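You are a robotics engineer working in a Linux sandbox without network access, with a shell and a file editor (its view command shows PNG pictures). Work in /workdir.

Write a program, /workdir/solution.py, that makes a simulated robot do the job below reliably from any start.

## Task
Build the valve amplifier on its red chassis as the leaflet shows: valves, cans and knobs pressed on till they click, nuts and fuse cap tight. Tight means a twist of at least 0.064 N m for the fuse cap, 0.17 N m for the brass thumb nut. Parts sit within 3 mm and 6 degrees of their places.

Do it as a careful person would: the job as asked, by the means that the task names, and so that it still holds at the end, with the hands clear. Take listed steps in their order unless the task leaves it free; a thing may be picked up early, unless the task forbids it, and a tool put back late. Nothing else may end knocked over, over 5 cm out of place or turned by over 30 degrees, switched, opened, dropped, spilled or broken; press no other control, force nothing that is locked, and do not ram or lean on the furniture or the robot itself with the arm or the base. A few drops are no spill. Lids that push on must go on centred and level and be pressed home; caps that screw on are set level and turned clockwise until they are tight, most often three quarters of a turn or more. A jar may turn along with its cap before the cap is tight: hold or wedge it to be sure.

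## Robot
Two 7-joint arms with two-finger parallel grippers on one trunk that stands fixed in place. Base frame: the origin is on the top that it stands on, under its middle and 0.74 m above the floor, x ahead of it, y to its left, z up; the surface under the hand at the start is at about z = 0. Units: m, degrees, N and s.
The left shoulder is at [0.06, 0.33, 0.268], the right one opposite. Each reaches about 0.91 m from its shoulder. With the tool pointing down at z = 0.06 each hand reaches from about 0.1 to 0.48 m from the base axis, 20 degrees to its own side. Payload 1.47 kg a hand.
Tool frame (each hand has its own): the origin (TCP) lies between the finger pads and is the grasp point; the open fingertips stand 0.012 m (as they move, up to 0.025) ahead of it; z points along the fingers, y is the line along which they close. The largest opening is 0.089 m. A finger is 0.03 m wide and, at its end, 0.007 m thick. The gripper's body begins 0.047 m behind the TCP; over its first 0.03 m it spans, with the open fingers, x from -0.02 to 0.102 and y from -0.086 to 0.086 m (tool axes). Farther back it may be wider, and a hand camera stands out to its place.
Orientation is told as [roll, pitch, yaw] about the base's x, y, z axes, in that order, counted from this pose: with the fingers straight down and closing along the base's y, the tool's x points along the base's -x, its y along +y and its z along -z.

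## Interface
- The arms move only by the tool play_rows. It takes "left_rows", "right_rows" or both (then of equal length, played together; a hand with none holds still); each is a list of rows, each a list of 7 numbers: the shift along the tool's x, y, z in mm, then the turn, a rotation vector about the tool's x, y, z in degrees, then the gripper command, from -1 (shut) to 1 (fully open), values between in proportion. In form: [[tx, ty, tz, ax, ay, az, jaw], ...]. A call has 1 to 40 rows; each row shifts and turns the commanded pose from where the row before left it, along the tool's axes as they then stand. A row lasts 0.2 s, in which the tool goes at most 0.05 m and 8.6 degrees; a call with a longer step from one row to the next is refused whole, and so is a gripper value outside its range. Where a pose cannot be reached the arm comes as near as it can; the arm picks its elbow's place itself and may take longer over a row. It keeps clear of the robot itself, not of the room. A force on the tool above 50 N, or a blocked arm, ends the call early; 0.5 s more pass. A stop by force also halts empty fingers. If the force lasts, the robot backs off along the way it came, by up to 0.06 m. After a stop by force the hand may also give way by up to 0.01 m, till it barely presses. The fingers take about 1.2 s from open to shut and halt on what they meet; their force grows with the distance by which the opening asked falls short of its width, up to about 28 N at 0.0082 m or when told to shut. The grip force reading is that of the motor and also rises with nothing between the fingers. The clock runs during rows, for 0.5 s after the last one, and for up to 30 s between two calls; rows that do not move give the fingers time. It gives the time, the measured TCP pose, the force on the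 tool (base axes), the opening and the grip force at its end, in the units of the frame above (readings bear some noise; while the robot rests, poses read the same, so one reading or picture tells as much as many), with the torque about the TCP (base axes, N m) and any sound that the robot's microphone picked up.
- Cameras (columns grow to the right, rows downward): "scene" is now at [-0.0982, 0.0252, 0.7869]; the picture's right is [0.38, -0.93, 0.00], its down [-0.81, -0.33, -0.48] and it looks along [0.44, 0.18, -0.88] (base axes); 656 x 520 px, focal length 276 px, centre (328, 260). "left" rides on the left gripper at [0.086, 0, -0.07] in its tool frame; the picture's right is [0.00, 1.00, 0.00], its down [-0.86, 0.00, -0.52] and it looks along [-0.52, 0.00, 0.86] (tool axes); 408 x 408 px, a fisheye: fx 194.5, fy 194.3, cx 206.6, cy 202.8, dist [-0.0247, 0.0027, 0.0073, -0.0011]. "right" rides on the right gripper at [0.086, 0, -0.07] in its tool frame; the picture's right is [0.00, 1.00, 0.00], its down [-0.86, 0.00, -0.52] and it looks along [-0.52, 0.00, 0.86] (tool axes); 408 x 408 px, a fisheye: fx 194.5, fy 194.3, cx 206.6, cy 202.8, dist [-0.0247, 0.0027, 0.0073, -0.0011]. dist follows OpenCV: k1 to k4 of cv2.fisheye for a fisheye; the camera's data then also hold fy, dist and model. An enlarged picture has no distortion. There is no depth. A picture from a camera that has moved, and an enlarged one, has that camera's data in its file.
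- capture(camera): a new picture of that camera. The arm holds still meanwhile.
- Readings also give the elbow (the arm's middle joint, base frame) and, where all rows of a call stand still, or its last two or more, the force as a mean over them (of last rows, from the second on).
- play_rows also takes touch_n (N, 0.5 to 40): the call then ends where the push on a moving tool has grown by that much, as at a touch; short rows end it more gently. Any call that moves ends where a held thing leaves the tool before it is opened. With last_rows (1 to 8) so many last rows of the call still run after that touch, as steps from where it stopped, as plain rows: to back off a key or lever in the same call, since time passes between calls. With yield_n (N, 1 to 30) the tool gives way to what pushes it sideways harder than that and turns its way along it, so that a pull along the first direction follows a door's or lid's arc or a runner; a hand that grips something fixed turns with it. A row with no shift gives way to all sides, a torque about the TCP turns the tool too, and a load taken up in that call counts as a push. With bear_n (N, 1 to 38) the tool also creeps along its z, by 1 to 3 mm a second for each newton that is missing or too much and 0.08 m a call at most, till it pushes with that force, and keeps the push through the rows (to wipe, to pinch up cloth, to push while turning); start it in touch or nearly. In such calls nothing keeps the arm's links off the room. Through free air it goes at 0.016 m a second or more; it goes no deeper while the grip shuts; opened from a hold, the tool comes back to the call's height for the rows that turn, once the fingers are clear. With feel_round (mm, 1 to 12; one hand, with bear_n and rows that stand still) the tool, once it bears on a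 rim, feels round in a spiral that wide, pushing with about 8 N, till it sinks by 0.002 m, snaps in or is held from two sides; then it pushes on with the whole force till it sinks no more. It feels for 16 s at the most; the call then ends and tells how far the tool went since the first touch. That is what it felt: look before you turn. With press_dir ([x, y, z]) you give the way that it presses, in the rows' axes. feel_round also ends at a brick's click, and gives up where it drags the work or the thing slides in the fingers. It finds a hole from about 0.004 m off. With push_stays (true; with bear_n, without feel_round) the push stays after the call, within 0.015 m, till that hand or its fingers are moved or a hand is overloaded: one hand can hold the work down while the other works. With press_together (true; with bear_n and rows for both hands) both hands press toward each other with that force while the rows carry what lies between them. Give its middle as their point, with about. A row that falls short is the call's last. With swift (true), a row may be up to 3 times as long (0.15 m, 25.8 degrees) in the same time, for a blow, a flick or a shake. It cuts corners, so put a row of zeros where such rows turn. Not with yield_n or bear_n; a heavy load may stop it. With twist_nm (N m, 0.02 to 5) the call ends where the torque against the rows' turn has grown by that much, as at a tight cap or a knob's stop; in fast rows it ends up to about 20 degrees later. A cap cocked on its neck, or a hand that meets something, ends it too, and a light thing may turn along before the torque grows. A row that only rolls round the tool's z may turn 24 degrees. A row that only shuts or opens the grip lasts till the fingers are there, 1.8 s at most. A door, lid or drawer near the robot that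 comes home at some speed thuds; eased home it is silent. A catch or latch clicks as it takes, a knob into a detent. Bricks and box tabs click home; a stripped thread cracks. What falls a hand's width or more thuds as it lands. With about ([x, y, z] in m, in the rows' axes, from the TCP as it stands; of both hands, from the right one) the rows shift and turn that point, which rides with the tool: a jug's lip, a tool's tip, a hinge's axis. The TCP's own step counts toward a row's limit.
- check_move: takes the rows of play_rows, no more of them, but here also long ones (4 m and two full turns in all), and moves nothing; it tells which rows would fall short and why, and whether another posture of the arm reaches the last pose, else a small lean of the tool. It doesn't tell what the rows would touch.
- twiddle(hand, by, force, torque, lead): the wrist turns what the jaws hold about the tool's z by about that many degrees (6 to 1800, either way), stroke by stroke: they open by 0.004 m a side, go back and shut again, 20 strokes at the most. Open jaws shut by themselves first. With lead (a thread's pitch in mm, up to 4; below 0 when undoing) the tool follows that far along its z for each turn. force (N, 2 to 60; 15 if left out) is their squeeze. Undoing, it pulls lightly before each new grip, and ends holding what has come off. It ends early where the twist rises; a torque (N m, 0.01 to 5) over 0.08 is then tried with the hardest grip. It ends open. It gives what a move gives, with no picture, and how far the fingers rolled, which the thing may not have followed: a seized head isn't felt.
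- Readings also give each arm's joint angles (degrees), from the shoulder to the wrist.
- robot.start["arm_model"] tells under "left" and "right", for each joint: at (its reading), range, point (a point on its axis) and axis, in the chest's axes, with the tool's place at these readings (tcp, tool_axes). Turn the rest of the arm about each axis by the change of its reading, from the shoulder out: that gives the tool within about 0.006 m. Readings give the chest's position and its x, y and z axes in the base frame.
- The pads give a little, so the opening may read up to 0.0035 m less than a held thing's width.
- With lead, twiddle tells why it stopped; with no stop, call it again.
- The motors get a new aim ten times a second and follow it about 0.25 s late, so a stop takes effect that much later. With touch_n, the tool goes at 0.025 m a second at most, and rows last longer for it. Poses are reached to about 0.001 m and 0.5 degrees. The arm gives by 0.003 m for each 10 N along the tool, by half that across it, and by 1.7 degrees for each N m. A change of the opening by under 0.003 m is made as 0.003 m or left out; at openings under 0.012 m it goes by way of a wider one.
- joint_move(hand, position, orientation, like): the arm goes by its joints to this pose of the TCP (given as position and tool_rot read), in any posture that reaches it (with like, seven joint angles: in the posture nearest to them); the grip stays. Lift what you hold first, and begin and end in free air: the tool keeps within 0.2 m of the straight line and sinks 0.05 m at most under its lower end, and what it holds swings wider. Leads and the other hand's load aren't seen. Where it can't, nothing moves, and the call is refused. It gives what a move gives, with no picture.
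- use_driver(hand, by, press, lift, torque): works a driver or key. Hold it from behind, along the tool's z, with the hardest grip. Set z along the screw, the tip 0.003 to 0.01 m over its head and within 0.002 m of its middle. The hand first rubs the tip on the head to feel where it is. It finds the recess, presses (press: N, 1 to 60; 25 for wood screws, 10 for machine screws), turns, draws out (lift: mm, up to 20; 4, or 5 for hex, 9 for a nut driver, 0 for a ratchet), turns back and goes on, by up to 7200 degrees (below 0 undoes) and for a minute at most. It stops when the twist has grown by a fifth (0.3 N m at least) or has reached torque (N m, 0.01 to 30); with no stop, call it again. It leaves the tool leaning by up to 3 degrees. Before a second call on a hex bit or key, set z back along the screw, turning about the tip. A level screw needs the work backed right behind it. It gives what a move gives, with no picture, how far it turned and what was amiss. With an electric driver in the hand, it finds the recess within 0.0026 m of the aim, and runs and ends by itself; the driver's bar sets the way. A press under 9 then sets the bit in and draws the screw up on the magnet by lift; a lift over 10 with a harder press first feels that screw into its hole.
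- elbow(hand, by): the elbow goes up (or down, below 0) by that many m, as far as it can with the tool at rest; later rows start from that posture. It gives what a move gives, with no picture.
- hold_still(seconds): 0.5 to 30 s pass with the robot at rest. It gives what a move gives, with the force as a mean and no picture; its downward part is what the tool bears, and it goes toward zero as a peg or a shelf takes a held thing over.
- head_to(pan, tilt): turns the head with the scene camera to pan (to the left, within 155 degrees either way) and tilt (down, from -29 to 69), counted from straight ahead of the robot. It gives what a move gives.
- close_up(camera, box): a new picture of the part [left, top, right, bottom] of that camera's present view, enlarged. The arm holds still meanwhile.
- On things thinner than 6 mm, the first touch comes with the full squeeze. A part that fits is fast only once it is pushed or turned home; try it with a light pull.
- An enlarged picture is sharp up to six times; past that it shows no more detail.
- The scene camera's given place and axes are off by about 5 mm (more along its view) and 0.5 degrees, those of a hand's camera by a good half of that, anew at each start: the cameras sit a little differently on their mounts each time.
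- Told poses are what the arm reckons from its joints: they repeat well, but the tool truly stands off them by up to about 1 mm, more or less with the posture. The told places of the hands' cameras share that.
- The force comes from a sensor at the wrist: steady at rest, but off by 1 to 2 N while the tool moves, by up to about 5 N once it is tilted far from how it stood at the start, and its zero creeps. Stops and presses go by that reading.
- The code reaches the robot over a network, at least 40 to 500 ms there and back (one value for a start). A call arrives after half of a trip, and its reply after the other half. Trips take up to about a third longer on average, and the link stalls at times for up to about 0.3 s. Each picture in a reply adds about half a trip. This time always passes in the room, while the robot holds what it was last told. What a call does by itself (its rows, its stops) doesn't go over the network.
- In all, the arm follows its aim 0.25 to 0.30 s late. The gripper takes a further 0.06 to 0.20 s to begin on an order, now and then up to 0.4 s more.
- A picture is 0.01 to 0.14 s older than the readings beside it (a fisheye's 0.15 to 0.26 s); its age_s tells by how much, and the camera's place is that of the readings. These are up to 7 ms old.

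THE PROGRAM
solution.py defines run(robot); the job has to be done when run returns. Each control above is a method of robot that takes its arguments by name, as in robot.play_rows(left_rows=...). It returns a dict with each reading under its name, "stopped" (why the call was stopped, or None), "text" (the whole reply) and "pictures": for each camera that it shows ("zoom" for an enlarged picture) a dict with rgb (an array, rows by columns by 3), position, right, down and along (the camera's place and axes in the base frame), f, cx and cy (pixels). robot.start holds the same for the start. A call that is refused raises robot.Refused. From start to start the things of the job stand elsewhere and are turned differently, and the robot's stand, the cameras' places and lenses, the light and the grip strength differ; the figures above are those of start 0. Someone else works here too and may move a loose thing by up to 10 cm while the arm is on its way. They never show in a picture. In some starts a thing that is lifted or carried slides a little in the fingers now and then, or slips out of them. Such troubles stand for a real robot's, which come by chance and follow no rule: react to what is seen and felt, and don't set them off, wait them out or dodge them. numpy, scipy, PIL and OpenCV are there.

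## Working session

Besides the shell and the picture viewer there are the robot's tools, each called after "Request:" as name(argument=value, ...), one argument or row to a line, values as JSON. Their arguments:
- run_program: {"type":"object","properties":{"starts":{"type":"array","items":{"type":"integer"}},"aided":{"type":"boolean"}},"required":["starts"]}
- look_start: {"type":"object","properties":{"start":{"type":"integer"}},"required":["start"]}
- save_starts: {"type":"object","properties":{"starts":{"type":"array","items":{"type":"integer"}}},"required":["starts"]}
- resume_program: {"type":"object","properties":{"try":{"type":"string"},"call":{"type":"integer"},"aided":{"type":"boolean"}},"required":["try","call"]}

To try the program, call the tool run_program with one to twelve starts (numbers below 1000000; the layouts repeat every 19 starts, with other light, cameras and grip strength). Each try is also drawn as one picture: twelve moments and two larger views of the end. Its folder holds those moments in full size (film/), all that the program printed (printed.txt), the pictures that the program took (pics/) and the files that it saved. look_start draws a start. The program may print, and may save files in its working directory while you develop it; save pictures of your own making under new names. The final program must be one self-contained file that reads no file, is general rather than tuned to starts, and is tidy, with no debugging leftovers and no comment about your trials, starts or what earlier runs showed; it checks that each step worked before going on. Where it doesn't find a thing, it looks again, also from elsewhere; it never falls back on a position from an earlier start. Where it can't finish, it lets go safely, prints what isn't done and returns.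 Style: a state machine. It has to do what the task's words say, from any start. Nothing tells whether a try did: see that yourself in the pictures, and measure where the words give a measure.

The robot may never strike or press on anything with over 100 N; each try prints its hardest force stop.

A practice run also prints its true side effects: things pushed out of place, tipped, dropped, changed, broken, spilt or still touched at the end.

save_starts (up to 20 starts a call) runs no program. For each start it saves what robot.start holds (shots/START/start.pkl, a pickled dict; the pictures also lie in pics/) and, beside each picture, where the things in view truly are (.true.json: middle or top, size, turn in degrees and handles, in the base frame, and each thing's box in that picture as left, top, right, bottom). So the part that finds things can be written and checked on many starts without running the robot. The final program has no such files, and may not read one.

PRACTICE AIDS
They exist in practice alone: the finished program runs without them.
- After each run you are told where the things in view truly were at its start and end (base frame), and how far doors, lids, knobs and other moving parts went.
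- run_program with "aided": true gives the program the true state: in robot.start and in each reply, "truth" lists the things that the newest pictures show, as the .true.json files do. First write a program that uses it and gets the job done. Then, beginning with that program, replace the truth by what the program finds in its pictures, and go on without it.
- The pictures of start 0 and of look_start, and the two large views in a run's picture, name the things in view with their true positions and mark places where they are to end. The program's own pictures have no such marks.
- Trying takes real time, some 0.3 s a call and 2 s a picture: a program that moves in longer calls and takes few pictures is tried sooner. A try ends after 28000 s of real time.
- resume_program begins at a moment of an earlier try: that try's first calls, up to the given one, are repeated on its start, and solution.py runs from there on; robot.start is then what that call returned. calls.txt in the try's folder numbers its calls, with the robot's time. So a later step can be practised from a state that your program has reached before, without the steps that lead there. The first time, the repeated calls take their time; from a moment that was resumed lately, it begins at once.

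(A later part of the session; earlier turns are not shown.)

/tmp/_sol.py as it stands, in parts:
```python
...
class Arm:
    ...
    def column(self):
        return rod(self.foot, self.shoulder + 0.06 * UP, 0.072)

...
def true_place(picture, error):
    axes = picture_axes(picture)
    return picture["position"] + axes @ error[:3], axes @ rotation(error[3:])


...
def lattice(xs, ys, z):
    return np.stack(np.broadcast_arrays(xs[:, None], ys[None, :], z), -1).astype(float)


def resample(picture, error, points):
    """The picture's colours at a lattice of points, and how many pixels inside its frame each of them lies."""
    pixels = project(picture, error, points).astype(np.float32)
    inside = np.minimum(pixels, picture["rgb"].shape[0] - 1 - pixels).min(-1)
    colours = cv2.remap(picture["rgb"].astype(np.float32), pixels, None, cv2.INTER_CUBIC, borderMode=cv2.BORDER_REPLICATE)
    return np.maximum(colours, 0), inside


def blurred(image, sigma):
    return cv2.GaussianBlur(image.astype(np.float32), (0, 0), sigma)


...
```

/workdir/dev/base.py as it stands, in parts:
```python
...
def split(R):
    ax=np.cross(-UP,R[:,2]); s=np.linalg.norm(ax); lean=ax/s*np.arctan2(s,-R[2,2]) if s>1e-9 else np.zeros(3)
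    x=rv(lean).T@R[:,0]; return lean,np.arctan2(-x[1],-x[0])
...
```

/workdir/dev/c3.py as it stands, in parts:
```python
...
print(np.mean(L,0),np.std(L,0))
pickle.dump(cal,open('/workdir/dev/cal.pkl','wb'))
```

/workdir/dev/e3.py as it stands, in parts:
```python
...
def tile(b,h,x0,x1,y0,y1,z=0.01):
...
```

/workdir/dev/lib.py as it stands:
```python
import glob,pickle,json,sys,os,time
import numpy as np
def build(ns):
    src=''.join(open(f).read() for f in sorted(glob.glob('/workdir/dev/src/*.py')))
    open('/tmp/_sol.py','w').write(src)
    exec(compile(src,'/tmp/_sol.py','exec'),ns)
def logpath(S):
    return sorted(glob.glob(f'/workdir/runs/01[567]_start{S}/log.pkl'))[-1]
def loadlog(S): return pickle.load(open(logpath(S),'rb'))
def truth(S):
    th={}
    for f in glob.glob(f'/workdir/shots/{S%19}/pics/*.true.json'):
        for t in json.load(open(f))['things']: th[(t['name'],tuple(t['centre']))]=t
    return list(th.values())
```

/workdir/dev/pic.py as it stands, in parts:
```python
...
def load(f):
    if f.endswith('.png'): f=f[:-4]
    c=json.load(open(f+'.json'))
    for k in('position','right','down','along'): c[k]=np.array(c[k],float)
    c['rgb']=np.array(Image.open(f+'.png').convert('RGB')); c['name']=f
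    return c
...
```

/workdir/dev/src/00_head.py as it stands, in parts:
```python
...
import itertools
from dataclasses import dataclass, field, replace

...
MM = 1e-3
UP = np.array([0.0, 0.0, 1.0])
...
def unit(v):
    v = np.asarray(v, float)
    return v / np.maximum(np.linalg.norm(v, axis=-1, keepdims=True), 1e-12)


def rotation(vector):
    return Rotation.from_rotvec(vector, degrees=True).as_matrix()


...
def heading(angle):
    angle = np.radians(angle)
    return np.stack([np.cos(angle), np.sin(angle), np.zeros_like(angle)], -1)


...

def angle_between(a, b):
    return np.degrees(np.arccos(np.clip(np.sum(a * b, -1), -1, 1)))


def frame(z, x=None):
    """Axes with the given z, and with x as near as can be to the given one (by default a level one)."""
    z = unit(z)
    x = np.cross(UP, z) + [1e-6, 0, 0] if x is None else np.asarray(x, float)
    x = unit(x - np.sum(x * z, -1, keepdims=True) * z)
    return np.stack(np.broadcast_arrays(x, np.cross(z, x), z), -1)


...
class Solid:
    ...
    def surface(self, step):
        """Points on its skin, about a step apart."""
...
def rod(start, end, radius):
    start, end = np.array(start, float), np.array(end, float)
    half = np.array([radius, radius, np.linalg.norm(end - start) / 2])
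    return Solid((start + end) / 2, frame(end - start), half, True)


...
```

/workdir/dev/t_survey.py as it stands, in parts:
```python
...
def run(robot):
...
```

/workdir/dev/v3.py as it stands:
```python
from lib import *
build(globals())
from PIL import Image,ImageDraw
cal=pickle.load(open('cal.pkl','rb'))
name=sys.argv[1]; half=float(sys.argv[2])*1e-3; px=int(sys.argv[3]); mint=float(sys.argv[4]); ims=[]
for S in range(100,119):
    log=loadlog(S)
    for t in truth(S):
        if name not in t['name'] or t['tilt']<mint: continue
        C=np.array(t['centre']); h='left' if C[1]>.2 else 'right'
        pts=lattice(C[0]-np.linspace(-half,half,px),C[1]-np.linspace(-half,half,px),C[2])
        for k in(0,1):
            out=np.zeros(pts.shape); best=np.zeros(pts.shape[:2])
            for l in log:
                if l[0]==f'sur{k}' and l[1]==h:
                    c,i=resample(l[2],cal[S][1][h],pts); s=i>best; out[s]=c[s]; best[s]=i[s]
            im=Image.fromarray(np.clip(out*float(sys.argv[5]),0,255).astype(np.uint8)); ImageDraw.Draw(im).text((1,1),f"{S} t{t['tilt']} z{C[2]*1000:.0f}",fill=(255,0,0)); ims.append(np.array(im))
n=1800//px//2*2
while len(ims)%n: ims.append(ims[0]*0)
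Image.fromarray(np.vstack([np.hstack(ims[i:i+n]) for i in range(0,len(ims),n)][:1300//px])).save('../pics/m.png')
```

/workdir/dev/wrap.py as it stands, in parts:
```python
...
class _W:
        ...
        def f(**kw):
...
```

View /workdir/pics/m1.png

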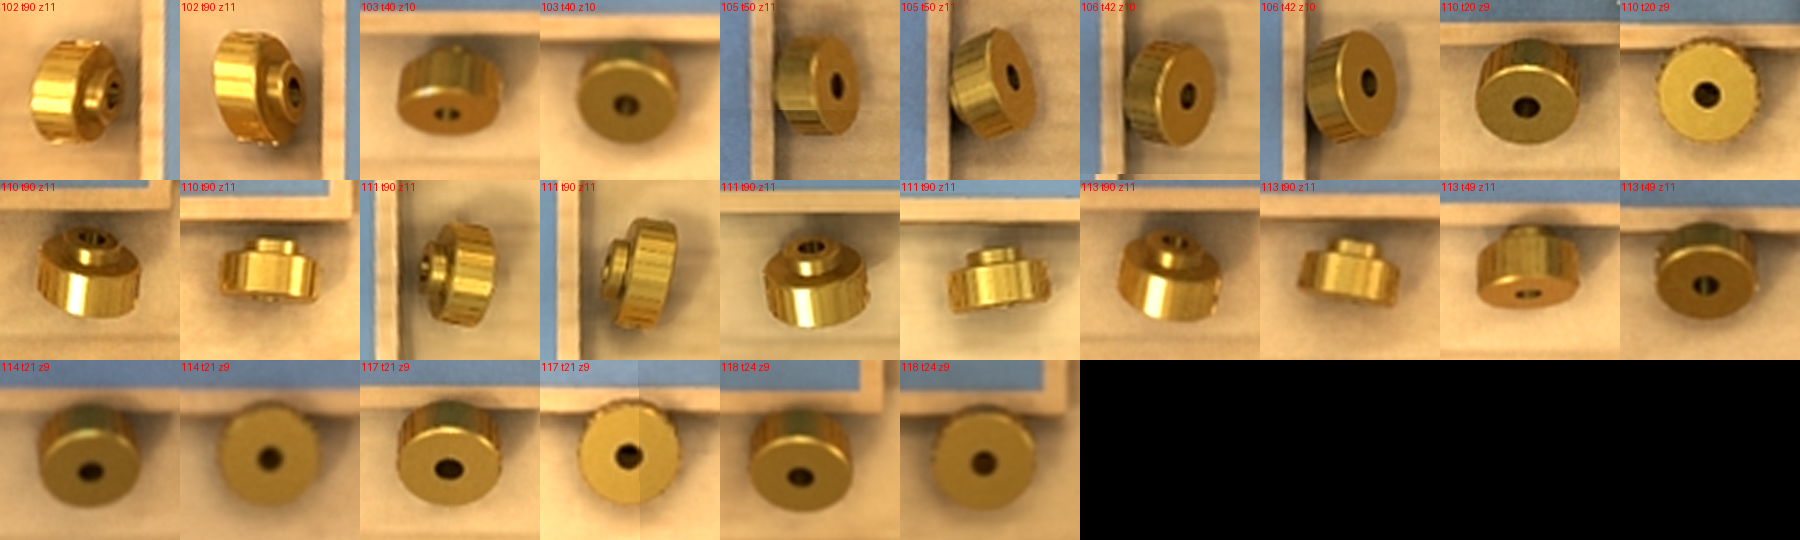

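View /workdir/pics/m2.png

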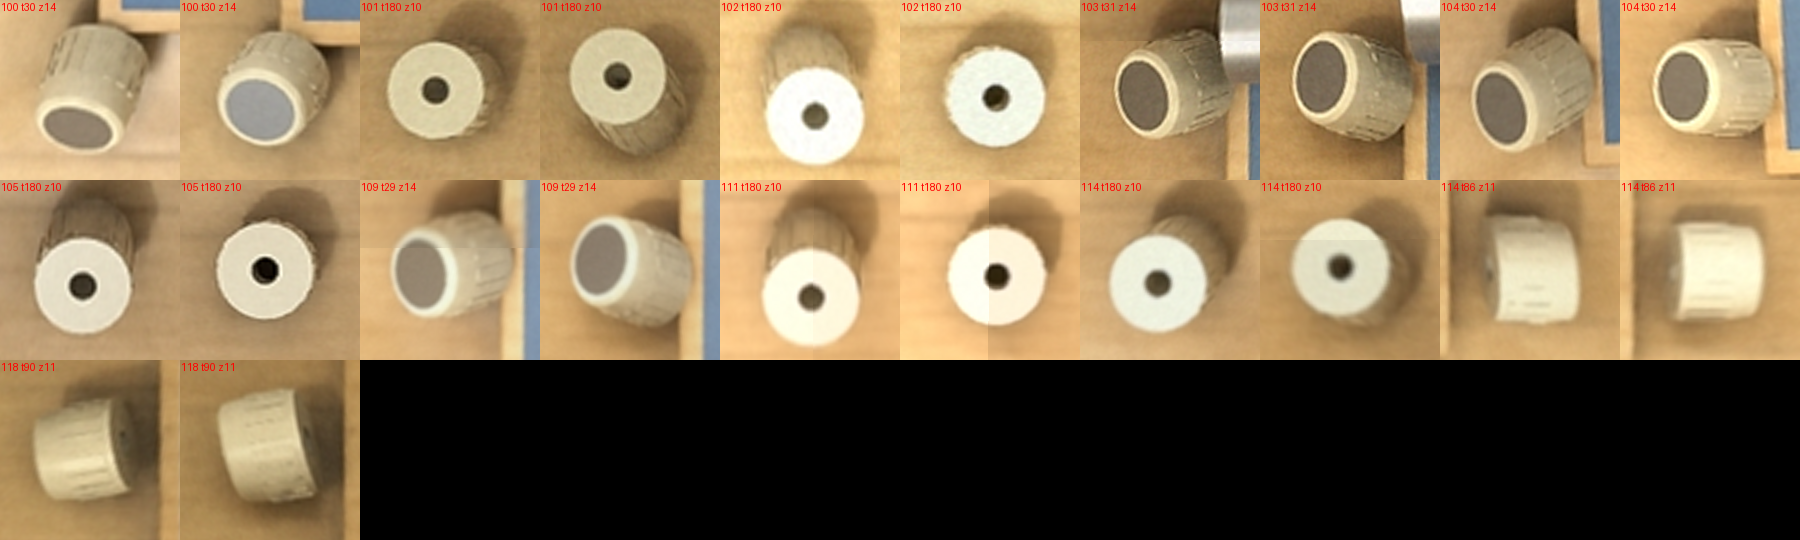

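```bash
cd /workdir/dev && python3 v3.py cap 25 180 0 1.7; cp ../pics/m.png ../pics/m1.png;  python3 v3.py can 42 180 0 1; cp ../pics/m.png ../pics/m2.png
```

```text
(no output)
```

View /workdir/pics/m1.png

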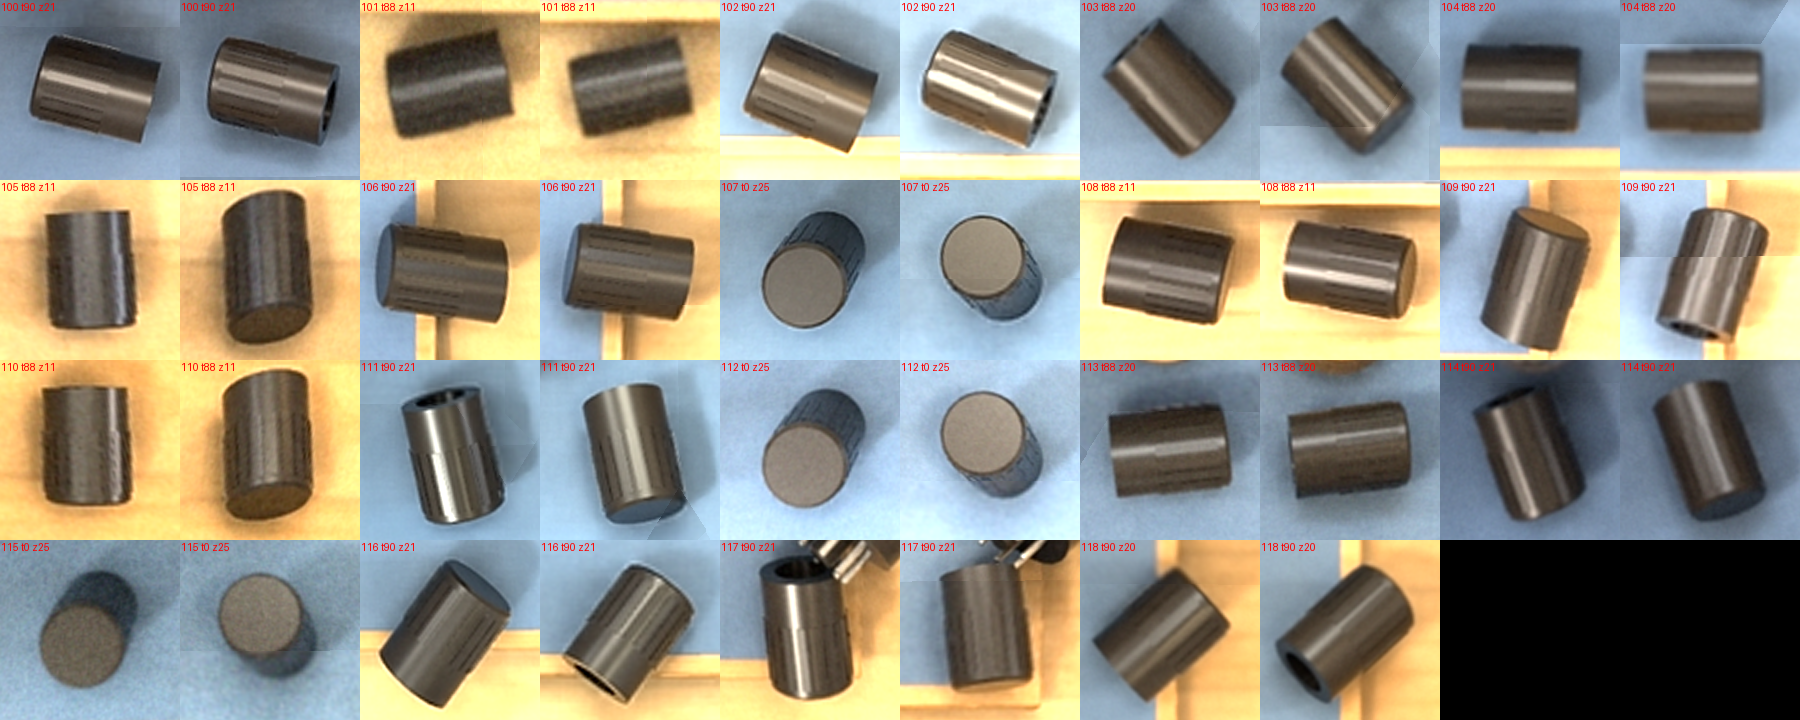

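View /workdir/pics/m2.png

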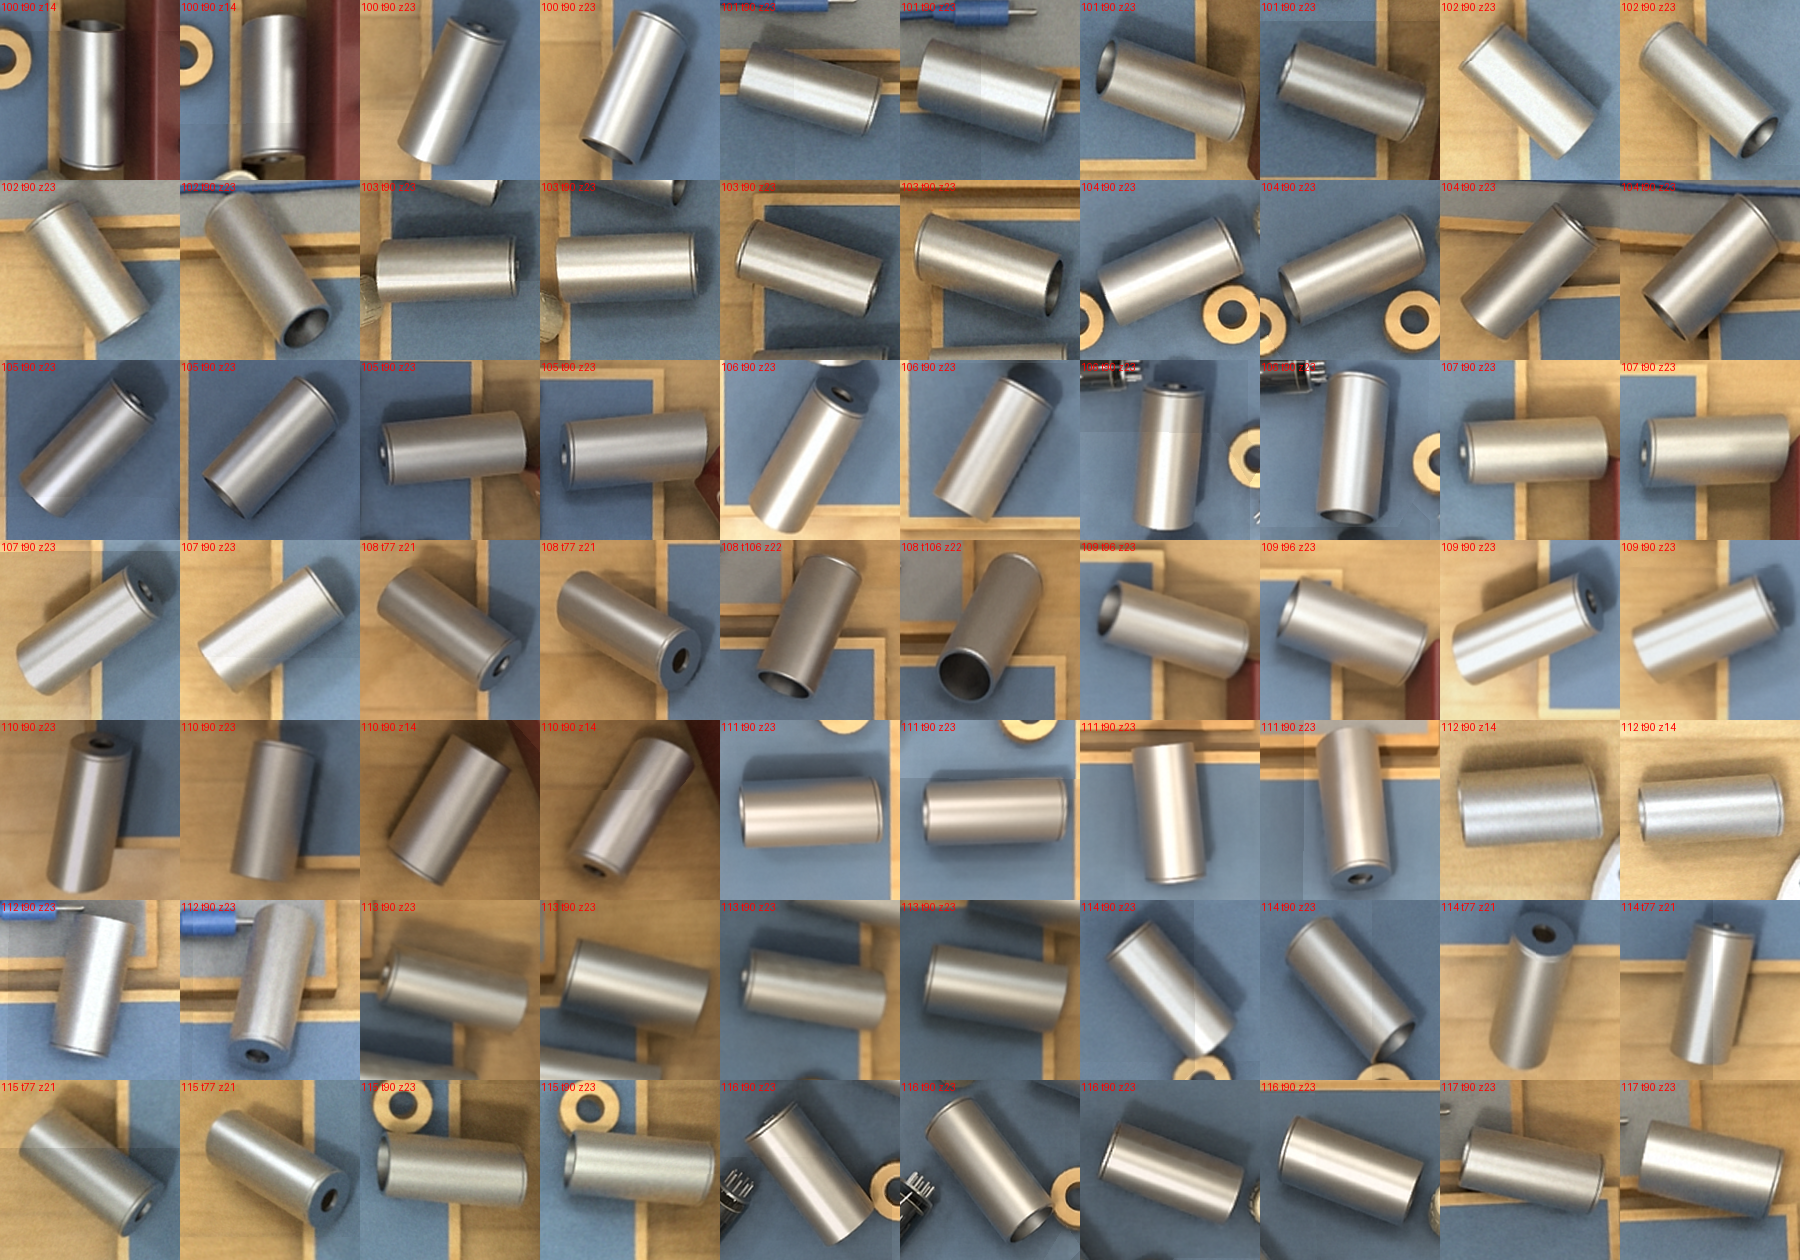

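```bash
cd /workdir/dev && python3 - <<'E'
import subprocess,numpy as np
from PIL import Image
ims=[]
for n,h in(('power',50),('rectifier',50),('small valve',50)):
    subprocess.run(['python3','v3.py',n,str(h),'300','60','1.3']); ims.append(np.array(Image.open('../pics/m.png'))[:300 if n!='power' else 600])
Image.fromarray(np.vstack(ims)).save('../pics/m.png')
E
python3 - <<'E'
import sys; sys.path.insert(0,'/workdir/dev')
from lib import *
import collections
d=collections.defaultdict(list)
for S in range(19):
    for t in truth(S): d[t['name']].append((t['tilt'],round(t['centre'][2]*1000),tuple(t['size'])))
for k,v in d.items(): print(k,len(v),v[0][2],sorted(collections.Counter((a,b) for a,b,c in v).items()))
E
```

```text
amplifier chassis 19 (0.27, 0.17, 0.153) [((0, 77), 19)]
fuse 17 (0.006, 0.006, 0.032) [((0, 25), 17)]
valve guard 19 (0.26, 0.038, 0.006) [((0, 20), 19)]
small valve 38 (0.021, 0.021, 0.056) [((90, 11), 7), ((90, 19), 10), ((90, 20), 21)]
screening can 38 (0.029, 0.028, 0.063) [((77, 21), 3), ((90, 14), 4), ((90, 23), 29), ((96, 23), 1), ((106, 22), 1)]
power valve 38 (0.032, 0.032, 0.083) [((0, 53), 18), ((91, 16), 1), ((91, 24), 14), ((91, 25), 3), ((103, 21), 1), ((104, 21), 1)]
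rectifier valve 19 (0.03, 0.03, 0.071) [((0, 47), 1), ((92, 15), 4), ((92, 23), 1), ((92, 24), 11), ((102, 18), 1), ((108, 20), 1)]
cream knob 57 (0.023, 0.023, 0.019) [((0, 10), 1), ((0, 19), 45), ((29, 14), 1), ((30, 14), 2), ((31, 14), 1), ((86, 11), 1), ((90, 11), 1), ((180, 10), 5)]
fuse cap 19 (0.023, 0.023, 0.032) [((0, 25), 3), ((88, 11), 4), ((88, 20), 3), ((90, 20), 1), ((90, 21), 8)]
brass thumb nut 38 (0.024, 0.024, 0.014) [((0, 7), 1), ((0, 16), 24), ((20, 9), 1), ((21, 9), 2), ((24, 9), 1), ((40, 10), 1), ((42, 10), 1), ((49, 11), 1), ((50, 11), 1), ((90, 11), 5)]
amplifier leaflet 2 (0.42, 0.193, 0.265) [((0, 133), 2)]
```

View /workdir/pics/m.png

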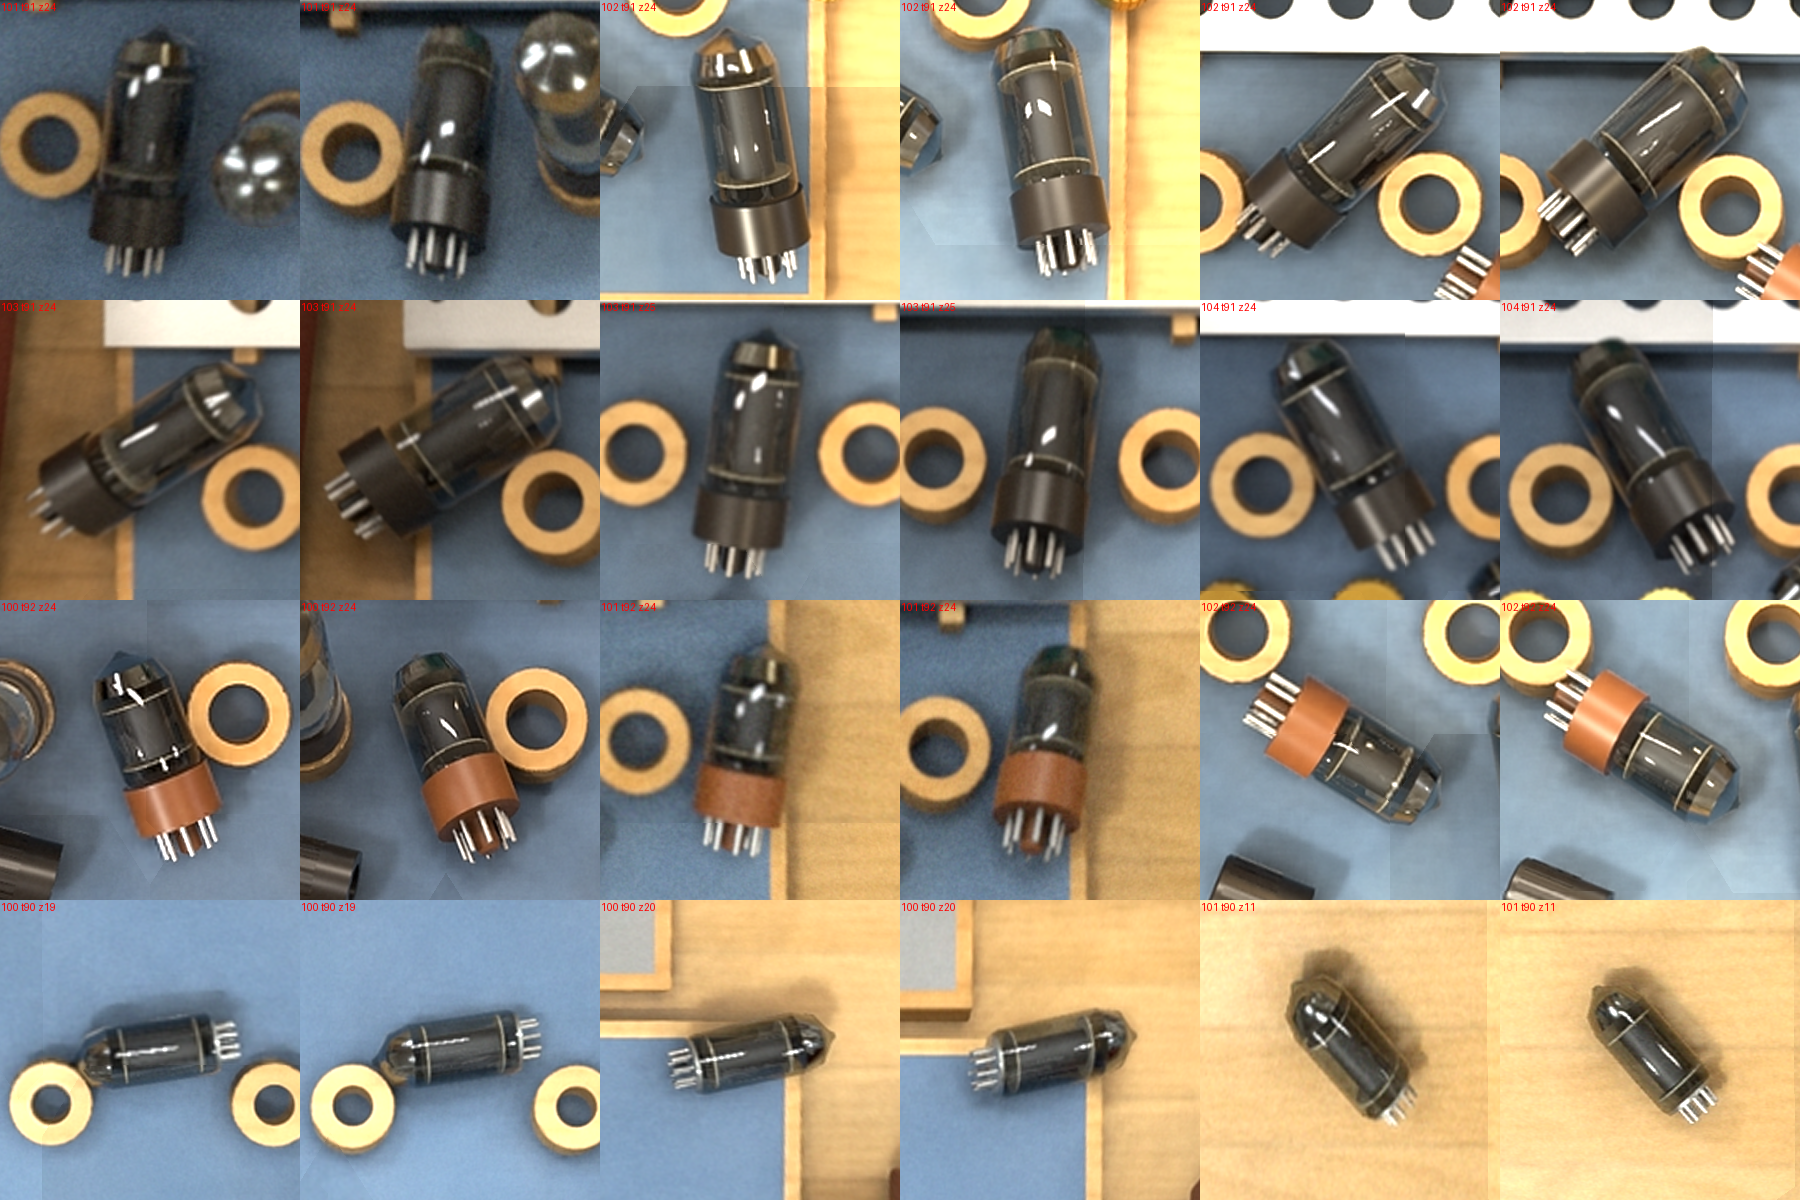

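```bash
cd /workdir/dev && cat > s1.py <<'E'
from lib import *
build(globals())
np.set_printoptions(precision=2,suppress=True,linewidth=200)
cal=pickle.load(open('cal.pkl','rb'))
for S in range(100,119):
    log=loadlog(S); o=[]
    for h in('right','left'):
        W=[];M=[]
        for l in log:
            if l[0].startswith('sur') and l[1]==h:
                L=np.log(blurred(l[2]['rgb'],1.5)+4.); f=np.stack([L[...,1],L[...,0]-L[...,1],L[...,1]-L[...,2]],-1).reshape(-1,3)
                w=f[(f[:,2]>.2)&(f[:,1]>.05)&(f[:,1]<.45)]; m=f[(f[:,2]<-.05)&(f[:,1]<-.1)]
                if len(m)>3000 and len(w)>3000: W.append(np.median(w,0)); M.append(np.median(m,0)-W[-1])
        print(S,h[0],'wood',np.mean(W,0),np.std(W,0),'mat-wood',np.mean(M,0),np.std(M,0))
E
python3 s1.py
```

```text
100 r wood [4.91 0.27 0.44] [0.11 0.01 0.03] mat-wood [-0.29 -0.39 -0.56] [0.11 0.01 0.03]
100 l wood [5.11 0.2  0.38] [0.07 0.01 0.03] mat-wood [-0.22 -0.4  -0.55] [0.05 0.01 0.02]
101 r wood [4.9  0.22 0.43] [0.08 0.01 0.03] mat-wood [-0.3  -0.4  -0.57] [0.09 0.01 0.03]
101 l wood [5.05 0.21 0.41] [0.06 0.01 0.02] mat-wood [-0.21 -0.4  -0.55] [0.06 0.01 0.03]
102 r wood [5.23 0.24 0.47] [0.1  0.02 0.03] mat-wood [-0.32 -0.37 -0.55] [0.08 0.02 0.03]
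102 l wood [5.26 0.18 0.39] [0.07 0.03 0.03] mat-wood [-0.18 -0.35 -0.51] [0.07 0.03 0.03]
103 r wood [4.93 0.26 0.47] [0.18 0.01 0.03] mat-wood [-0.24 -0.4  -0.57] [0.12 0.01 0.02]
103 l wood [5.03 0.24 0.46] [0.09 0.01 0.02] mat-wood [-0.21 -0.4  -0.56] [0.07 0.01 0.02]
104 r wood [4.93 0.23 0.42] [0.15 0.01 0.03] mat-wood [-0.33 -0.39 -0.57] [0.1  0.01 0.02]
104 l wood [5.12 0.23 0.43] [0.1  0.01 0.02] mat-wood [-0.22 -0.39 -0.56] [0.05 0.01 0.02]
105 r wood [4.89 0.23 0.4 ] [0.1  0.01 0.02] mat-wood [-0.27 -0.4  -0.57] [0.1  0.01 0.03]
105 l wood [4.98 0.21 0.37] [0.09 0.01 0.03] mat-wood [-0.24 -0.4  -0.56] [0.07 0.01 0.03]
106 r wood [4.97 0.22 0.41] [0.15 0.01 0.04] mat-wood [-0.26 -0.4  -0.57] [0.11 0.01 0.03]
106 l wood [5.2  0.21 0.39] [0.1  0.02 0.03] mat-wood [-0.24 -0.37 -0.52] [0.1  0.02 0.03]
107 r wood [5.14 0.22 0.43] [0.11 0.01 0.03] mat-wood [-0.29 -0.38 -0.53] [0.12 0.02 0.04]
107 l wood [5.27 0.18 0.38] [0.09 0.04 0.04] mat-wood [-0.2  -0.34 -0.5 ] [0.07 0.03 0.04]
108 r wood [4.94 0.27 0.45] [0.13 0.01 0.03] mat-wood [-0.36 -0.39 -0.57] [0.08 0.01 0.03]
108 l wood [5.03 0.25 0.42] [0.1  0.01 0.03] mat-wood [-0.2  -0.4  -0.55] [0.09 0.01 0.03]
109 r wood [5.11 0.25 0.42] [0.13 0.01 0.03] mat-wood [-0.27 -0.38 -0.55] [0.09 0.01 0.03]
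109 l wood [5.22 0.19 0.37] [0.1  0.03 0.03] mat-wood [-0.2  -0.34 -0.51] [0.09 0.03 0.03]
110 r wood [4.96 0.26 0.49] [0.11 0.01 0.03] mat-wood [-0.27 -0.39 -0.57] [0.08 0.01 0.03]
110 l wood [4.92 0.26 0.44] [0.1  0.01 0.03] mat-wood [-0.2  -0.4  -0.57] [0.08 0.01 0.02]
111 r wood [5.01 0.21 0.44] [0.1  0.01 0.03] mat-wood [-0.25 -0.4  -0.55] [0.12 0.01 0.03]
111 l wood [5.25 0.23 0.42] [0.08 0.04 0.03] mat-wood [-0.23 -0.37 -0.53] [0.05 0.04 0.03]
112 r wood [5.17 0.23 0.42] [0.1  0.01 0.03] mat-wood [-0.27 -0.38 -0.54] [0.1  0.01 0.03]
112 l wood [5.27 0.15 0.31] [0.11 0.03 0.03] mat-wood [-0.16 -0.35 -0.51] [0.09 0.03 0.03]
113 r wood [4.89 0.26 0.46] [0.12 0.01 0.03] mat-wood [-0.28 -0.41 -0.58] [0.08 0.   0.02]
113 l wood [4.93 0.24 0.46] [0.1  0.01 0.02] mat-wood [-0.2  -0.4  -0.57] [0.09 0.01 0.02]
114 r wood [4.8  0.26 0.42] [0.11 0.01 0.03] mat-wood [-0.29 -0.4  -0.58] [0.12 0.01 0.02]
114 l wood [5.1  0.21 0.39] [0.09 0.01 0.03] mat-wood [-0.19 -0.39 -0.54] [0.06 0.01 0.03]
115 r wood [4.99 0.23 0.47] [0.12 0.01 0.03] mat-wood [-0.31 -0.39 -0.57] [0.1  0.01 0.03]
115 l wood [5.14 0.19 0.42] [0.09 0.01 0.03] mat-wood [-0.2  -0.39 -0.54] [0.08 0.01 0.02]
116 r wood [4.99 0.22 0.44] [0.13 0.01 0.02] mat-wood [-0.3  -0.39 -0.56] [0.09 0.01 0.02]
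116 l wood [5.03 0.24 0.44] [0.1  0.01 0.03] mat-wood [-0.28 -0.39 -0.56] [0.07 0.01 0.03]
117 r wood [5.   0.26 0.46] [0.1  0.01 0.03] mat-wood [-0.28 -0.39 -0.57] [0.09 0.01 0.03]
117 l wood [5.09 0.23 0.43] [0.09 0.01 0.02] mat-wood [-0.2  -0.39 -0.54] [0.07 0.01 0.02]
118 r wood [4.87 0.27 0.48] [0.11 0.01 0.03] mat-wood [-0.3  -0.4  -0.58] [0.1  0.01 0.02]
118 l wood [4.99 0.23 0.47] [0.09 0.01 0.02] mat-wood [-0.22 -0.4  -0.57] [0.05 0.01 0.02]
```

```bash
cd /workdir/dev && cat > src/30_parts.py <<'E'
# ---------------------------------------------------------------------------------------------- the parts

@dataclass(frozen=True, eq=False)
class Kind:
    """A round part. Its profile runs from the middle of its foot to the middle of its top, each corner as
    (radius in mm, height in mm, colour of the face that ends there, whether the corner shows as a line)."""
    name: str
    profile: tuple
    rests: tuple = (0, 90)   # the tilts at which it may come to rest

    @cached_property
    def corners(self):
        corners = np.array([(0, 0)] + [corner[:2] for corner in self.profile]) * MM
        return corners - [0, corners[:, 1].max() / 2]

    @cached_property
    def radius(self):
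        return self.corners[:, 0].max()

    @cached_property
    def length(self):
        return 2 * self.corners[:, 1].max()

    def radius_at(self, z):
        return np.interp(z, self.corners[:, 1] + 1e-7 * np.arange(len(self.corners)), self.corners[:, 0], -1, -1)

    def depth(self, axis):
        """How far it reaches below its centre with its axis so."""
        level, rise = np.hypot(axis[..., :1], axis[..., 1:2]), axis[..., 2:]
        return (self.corners[:, 0] * level - self.corners[:, 1] * rise).max(-1)

    def struck(self, points, direction):
        """Whether rays from the points pass through it."""
        path = points[:, None] + np.arange(0.5 * MM, self.length + self.radius, 0.7 * MM)[:, None] * direction
        return (np.hypot(path[..., 0], path[..., 1]) < self.radius_at(path[..., 2]) - 0.25 * MM).any(1)

    def aspect(self, slant):
        """Even samples of the lines and faces that show to an eye in the x-z plane, at the slant from the axis:
        points on the lines, the ways across them, which of them are outline, points on faces, their colours."""
        eye = rotation([0, slant, 0]) @ UP
        ring = heading(np.arange(1.0, 360, 2))
        steps = np.diff(self.corners, axis=0)
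        normals = [n * ring - m * UP for m, n in unit(steps)]
        lines, faces = [], []
        for k, (_, _, colour, sharp) in enumerate(self.profile):
            radius, z = np.linspace(*self.corners[k:k + 2], 2 * int(np.linalg.norm(steps[k]) / MM) + 3)[1::2].T
            length = np.linalg.norm(steps[k]) / len(z)
            points = radius[:, None, None] * ring + z[:, None, None] * UP
            facing = normals[k] @ eye
            if colour:
                area = radius[:, None] * length * np.maximum(facing, 0)
                faces.append(np.c_[area.ravel(), points.reshape(-1, 3), np.full(area.size, COLOURS.index(colour))])
            for j in np.flatnonzero((facing * np.roll(facing, 1) < 0)):
                tangent = unit(steps[k, 0] * ring[j] + steps[k, 1] * UP) * length
                lines.append(np.c_[points[:, j], np.tile([*tangent, *normals[k][j]], (len(z), 1))])
            if k + 1 < len(steps):
                beyond, (radius, z) = normals[k + 1] @ eye, self.corners[k + 1]
                shows = (facing * beyond < 0) | (sharp & (np.maximum(facing, beyond) > 0))
                lines.append(np.c_[radius * ring + z * UP, np.cross(UP, ring) * radius * np.radians(2),
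                                   normals[k] + normals[k + 1]][shows])
        points, tangents, outward = np.split(np.vstack(lines), 3, 1)
        across = np.cross(tangents, eye)
        chosen = spread_over(np.linalg.norm(across, axis=1) * ~self.struck(points, eye), 72)
        points, across = points[chosen], unit(across[chosen] * np.sum(across * outward, 1)[chosen, None])
        outline = ~self.struck(points + MM * across - self.radius * eye, eye) & ~self.struck(points + MM * across, -eye)
        faces = np.vstack(faces)
        faces = faces[spread_over(faces[:, 0], 401)]
        faces = faces[spread_over(~self.struck(faces[:, 1:4], eye), 48)]
        return points, across, outline, faces[:, 1:4], faces[:, 4].astype(int)

    @cached_property
    def aspects(self):
        return [np.array(column) for column in zip(*(self.aspect(slant) for slant in np.arange(2, 181, 4)))]


def spread_over(weights, count):
    """Indices of that many samples, spread evenly by weight."""
    return np.searchsorted(np.cumsum(weights), (np.arange(count) + 0.5) / count * np.sum(weights))


def valve(name, base, base_radius, glass_radius, length):
    return Kind(name, ((10, 0, "pins", 0), (10, 12, "pins", 0), (base_radius, 12, base, 1), (base_radius, 28.5, base, 1),
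                       (glass_radius, 28.5, base, 0), (glass_radius, length - 13, "dark", 0),
                       (0.7 * glass_radius, length - 5, "dark", 0), (0, length, "dark", 0)))


COLOURS = ["wood", "mat", "red", "green", "dark", "pins", "brown", "steel", "cream", "brass"]
RECTIFIER = valve("rectifier", "brown", 15, 13.9, 71)
POWER_VALVE = valve("power valve", "dark", 16, 14.8, 83)
SMALL_VALVE = Kind("small valve", ((6.7, 0, "pins", 0), (6.7, 8, "pins", 0), (10.5, 8, "dark", 1), (10.5, 45, "dark", 0),
                                   (7, 52, "dark", 0), (0, 56, "dark", 0)))
CAN = Kind("screening can", ((12.5, 0, None, 1), (14.2, 0, None, 1), (14.2, 63, "steel", 1), (5.5, 63, None, 1),
                             (0, 63, None, 0)))
CAP = Kind("fuse cap", ((7, 0, "dark", 1), (11, 0, "dark", 1), (11, 12, "dark", 0), (11.5, 12.5, "dark", 0),
                        (11.5, 32, "dark", 1), (0, 32, "dark", 0)), (0, 90, 180))
KNOB = Kind("knob", ((3.3, 0, "dark", 1), (11.5, 0, "cream", 1), (11.5, 12, "cream", 0), (10.3, 19, "cream", 1),
                     (8.3, 19, "cream", 1), (0, 19, "steel", 0)), (0, 30, 90, 180))
NUT = Kind("thumb nut", ((3, 0, "dark", 1), (6, 0, "brass", 1), (6, 4, "brass", 0), (12, 4, "brass", 1),
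                         (12, 14, "brass", 1), (3, 14, "brass", 1), (0, 14, "dark", 0)), (0, 25, 50, 90, 180))


@dataclass(eq=False)
class Part:
    kind: Kind
    centre: np.ndarray
    axis: np.ndarray   # from its foot to its top
    score: float = 0.0

    def solids(self):
        corners = self.kind.corners
        return [rod(self.centre + low * self.axis, self.centre + high * self.axis, max(a, b))
                for (a, low), (b, high) in itertools.pairwise(corners) if high - low > MM]

    def skin(self, step=0.005):
        return np.vstack([solid.surface(step) for solid in self.solids()])


E
cat > src/35_vision.py <<'E'
# ---------------------------------------------------------------------------------------------- seeing

WOOD = np.array([5.05, 0.23, 0.43])


def tones(colours):
    """Brightness, redness and yellowness: the logarithms of green, red over green, and green over blue."""
    red, green, blue = np.moveaxis(np.log(colours + 4), -1, 0)
    return np.stack([green, red - green, green - blue], -1)


class View:
    """Pictures taken from one place, laid together on the plane of the bench top."""

    def __init__(self, pictures, error, middle, half, step):
        self.eye, self.step = true_place(pictures[0], error)[0], step
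        self.corner = np.array(middle[:2]) - half
        span = step * np.arange(2 * half / step)
        points = lattice(self.corner[0] + span, self.corner[1] + span, 0.0)
        colours, depth = np.zeros(points.shape, np.float32), np.full(points.shape[:2], -np.inf)
        for picture in pictures:
            new, inside = resample(picture, error, points)
            both = (inside > 0) & (depth > 0)
            if both.sum() > 500:
                new *= colours[both].sum() / new[both].sum()
            colours[inside > depth] = new[inside > depth]
            depth = np.maximum(depth, inside)
        self.colours = colours
        self.seen = (depth > 1).astype(np.uint8)
        self.levels = {}

    def pixels(self, points):
        """Where points show, as (column, row)."""
        drop = self.eye[2] / np.maximum(self.eye[2] - points[..., 2:], 0.02)
        return ((self.eye[:2] - self.corner + (points[..., :2] - self.eye[:2]) * drop) / self.step)[..., ::-1].astype(np.float32)

    def sample(self, image, points):
        return cv2.remap(image, self.pixels(points), None, cv2.INTER_LINEAR)

    def tones_at(self, blur):
        if blur not in self.levels:
            self.levels[blur] = tones(blurred(self.colours, blur / self.step)) * np.float32([1, 2, 2])
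        return self.levels[blur]


def agreement(kind, centres, axes, views, blur):
    """For each pose of the kind, how well its lines and colours show in the views."""
    total, weight = 0, 0.05
    for view in views:
        toward = unit(view.eye - centres)
        to_base = np.swapaxes(frame(axes, toward + 1e-6), 1, 2)
        slant = (angle_between(axes, toward) / 4.001).astype(int)
        points, across, outline, faces, colours = (column[slant] for column in kind.aspects)
        points, across = points @ to_base + centres[:, None], across @ to_base * blur
        image = view.tones_at(blur)
        jump = np.linalg.norm(view.sample(image, points + across) - view.sample(image, points - across), axis=-1)
        seen = view.sample(view.seen, points)
        total = total + (seen * np.log1p(jump / 0.15)).mean(1)
        weight = weight + seen.mean(1)
    return total / weight


def refine(kind, centres, axes, views, blur, reach, rounds, rng):
    """Moves each pose uphill by trying others round it, first within about the reach."""
    for k in range(rounds):
        size = reach * 0.8 ** k
        tried_centres = centres[:, None] + rng.normal(0, size, (len(centres), 64, 3))
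        tried_axes = unit(axes[:, None] + rng.normal(0, 2 * size / (kind.length + 0.01), (len(centres), 64, 3)))
        scores = agreement(kind, tried_centres.reshape(-1, 3), tried_axes.reshape(-1, 3), views, blur).reshape(-1, 64)
        weights = np.maximum(np.argsort(np.argsort(scores), 1) - 55, 0)[..., None] / 36
        centres, axes = (tried_centres * weights).sum(1), unit((tried_axes * weights).sum(1))
    return centres, axes, agreement(kind, centres, axes, views, blur)


E
sed -i 's/^from dataclasses import dataclass, field, replace/from dataclasses import dataclass, field, replace\nfrom functools import cached_property/' src/00_head.py
cat >> lib.py <<'E'
REG={'right':(0.25,-0.12),'left':(0.29,0.50)}
def survey_views(S,h,ns,step=0.0007):
    cal=pickle.load(open('/workdir/dev/cal.pkl','rb')); log=loadlog(S)
    return [ns['View']([l[2] for l in log if l[0]==f'sur{k}' and l[1]==h],cal[S][1][h],REG[h],0.22,step) for k in(0,1)]
def kind_of(name,ns):
    for k,v in {'rectifier':'RECTIFIER','power':'POWER_VALVE','small valve':'SMALL_VALVE','screening':'CAN','cap':'CAP','knob':'KNOB','nut':'NUT'}.items():
        if k in name and 'board' not in name: return ns[v]
def draw(view,part,ns,px=180,half=None,gain=1,text=''):
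    import cv2
    k=part.kind; half=half or (k.length/2+0.012)
    c=view.pixels(part.centre); s=half/view.step*1.08; M=np.array([[0,-1,0],[-1,0,0]],float)*0
    sc=px/(2*s); M=np.array([[-sc,0,px/2+c[0]*sc],[0,-sc,px/2+c[1]*sc]])
    im=cv2.warpAffine(np.clip(view.colours*gain,0,255).astype(np.uint8),M,(px,px),flags=cv2.INTER_CUBIC)
    tw=ns['unit'](view.eye-part.centre); F=ns['frame'](part.axis,tw+1e-6); a=[col[int(ns['angle_between'](part.axis,tw)/4.001)] for col in k.aspects]
    for p,o in zip(view.pixels(a[0]@F.T+part.centre),a[2]):
        q=M@np.r_[p,1]; cv2.circle(im,(int(round(q[0]*16)),int(round(q[1]*16))),12,(255,0,0) if o else (0,255,0),-1,cv2.LINE_AA,4)
    cv2.putText(im,text,(1,10),0,0.36,(255,0,255),1,cv2.LINE_AA)
    return im
def sheet(ims,name='m',width=1800):
    from PIL import Image
    n=width//ims[0].shape[1]//2*2; ims=list(ims)
    while len(ims)%n: ims.append(ims[0]*0)
    Image.fromarray(np.vstack([np.hstack(ims[i:i+n]) for i in range(0,len(ims),n)])).save(f'/workdir/pics/{name}.png')
E
cat > f1.py <<'E'
# label by truth centre + edge fit
from lib import *
build(globals()); G=globals()
rng=np.random.default_rng(0); out={}; t0=time.time()
for S in range(100,119):
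    V={h:survey_views(S,h,G) for h in REG}; out[S]=[]
    for t in truth(S):
        k=kind_of(t['name'],G)
        if k is None: continue
        C=np.array(t['centre']); views=V['left' if C[1]>.2 else 'right']; tilt=np.radians(t['tilt'])
        ax=heading(np.arange(0,360,4.))*np.sin(tilt)+np.cos(tilt)*UP
        sc=agreement(k,np.tile(C,(90,1)),ax,views,0.001); i=sc.argmax()
        c,a,s=refine(k,np.tile(C,(2,1)),ax[[i,(i+45)%90]],views,0.0006,0.0007,8,rng); j=s.argmax()
        out[S].append((t['name'],C,t['tilt'],c[j],a[j],s[j],s[1-j]))
print(time.time()-t0)
pickle.dump(out,open('/tmp/lab.pkl','wb'))
np.set_printoptions(precision=2,suppress=True,linewidth=200)
import collections
d=collections.defaultdict(list)
for S in out:
    for n,C,tilt,c,a,s,s2 in out[S]: d[n,tilt>60 and tilt<120].append([(c-C)@a*1e3,(c-C)[2]*1e3,np.linalg.norm((c-C)-((c-C)@a)*a)*1e3,angle_between(a,UP)-tilt,s,s-s2])
for n,v in sorted(d.items()): print(n,len(v),np.median(v,0),np.std(v,0))
E
python3 f1.py
```

```text
18.567034482955933
('brass thumb nut', False) 33 [0.12 0.06 1.15 4.47 1.63 0.01] [0.79 0.86 0.64 3.49 0.14 0.09]
('brass thumb nut', True) 5 [ 0.86  0.32  0.79 -3.68  1.63  0.22] [0.8  1.01 0.53 4.67 0.21 0.09]
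('cream knob', False) 55 [-0.72 -0.89  1.19  3.74  0.93  0.01] [0.98 0.91 0.61 4.68 0.11 0.06]
('cream knob', True) 2 [ 0.42  0.66  1.04 -1.02  0.93  0.05] [0.11 0.95 0.6  3.51 0.08 0.02]
('fuse cap', False) 3 [0.12 0.18 1.39 0.55 1.06 0.  ] [0.22 0.22 0.49 1.03 0.02 0.  ]
('fuse cap', True) 16 [-0.   -1.03  1.57 -0.05  0.96  0.07] [0.68 1.27 0.5  2.11 0.06 0.05]
('power valve', False) 18 [-0.19 -0.21  1.06  2.04  1.21  0.  ] [0.8  0.8  0.76 0.79 0.06 0.03]
('power valve', True) 20 [-0.3  -0.05  0.93 -0.39  1.17  0.31] [0.62 0.88 0.57 1.24 0.15 0.12]
('rectifier valve', False) 1 [0.85 0.85 2.41 0.22 1.21 0.01] [0. 0. 0. 0. 0. 0.]
('rectifier valve', True) 18 [-0.52 -0.09  0.84 -0.23  1.28  0.33] [0.75 1.16 0.8  1.21 0.12 0.07]
('screening can', True) 38 [0.03 0.07 1.29 0.34 1.27 0.06] [0.76 1.24 0.61 1.45 0.14 0.15]
('small valve', True) 38 [ 0.44 -0.39  1.16  0.65  1.09  0.13] [0.79 1.05 0.77 2.56 0.09 0.08]
```

```bash
cd /workdir/dev && cat > f2.py <<'E'
from lib import *
build(globals()); G=globals()
lab=pickle.load(open('/tmp/lab.pkl','rb')); ims=[]
for S in map(int,sys.argv[1:]):
    V={h:survey_views(S,h,G,0.0005) for h in REG}
    for n,C,tilt,c,a,s,s2 in lab[S]:
        for v in V['left' if C[1]>.2 else 'right']: ims.append(draw(v,Part(kind_of(n,G),c,a),G,220,text=f'{S} {s:.2f} {s2:.2f}'))
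sheet(ims)
E
python3 f2.py 103 105
```

```text
(no output)
```

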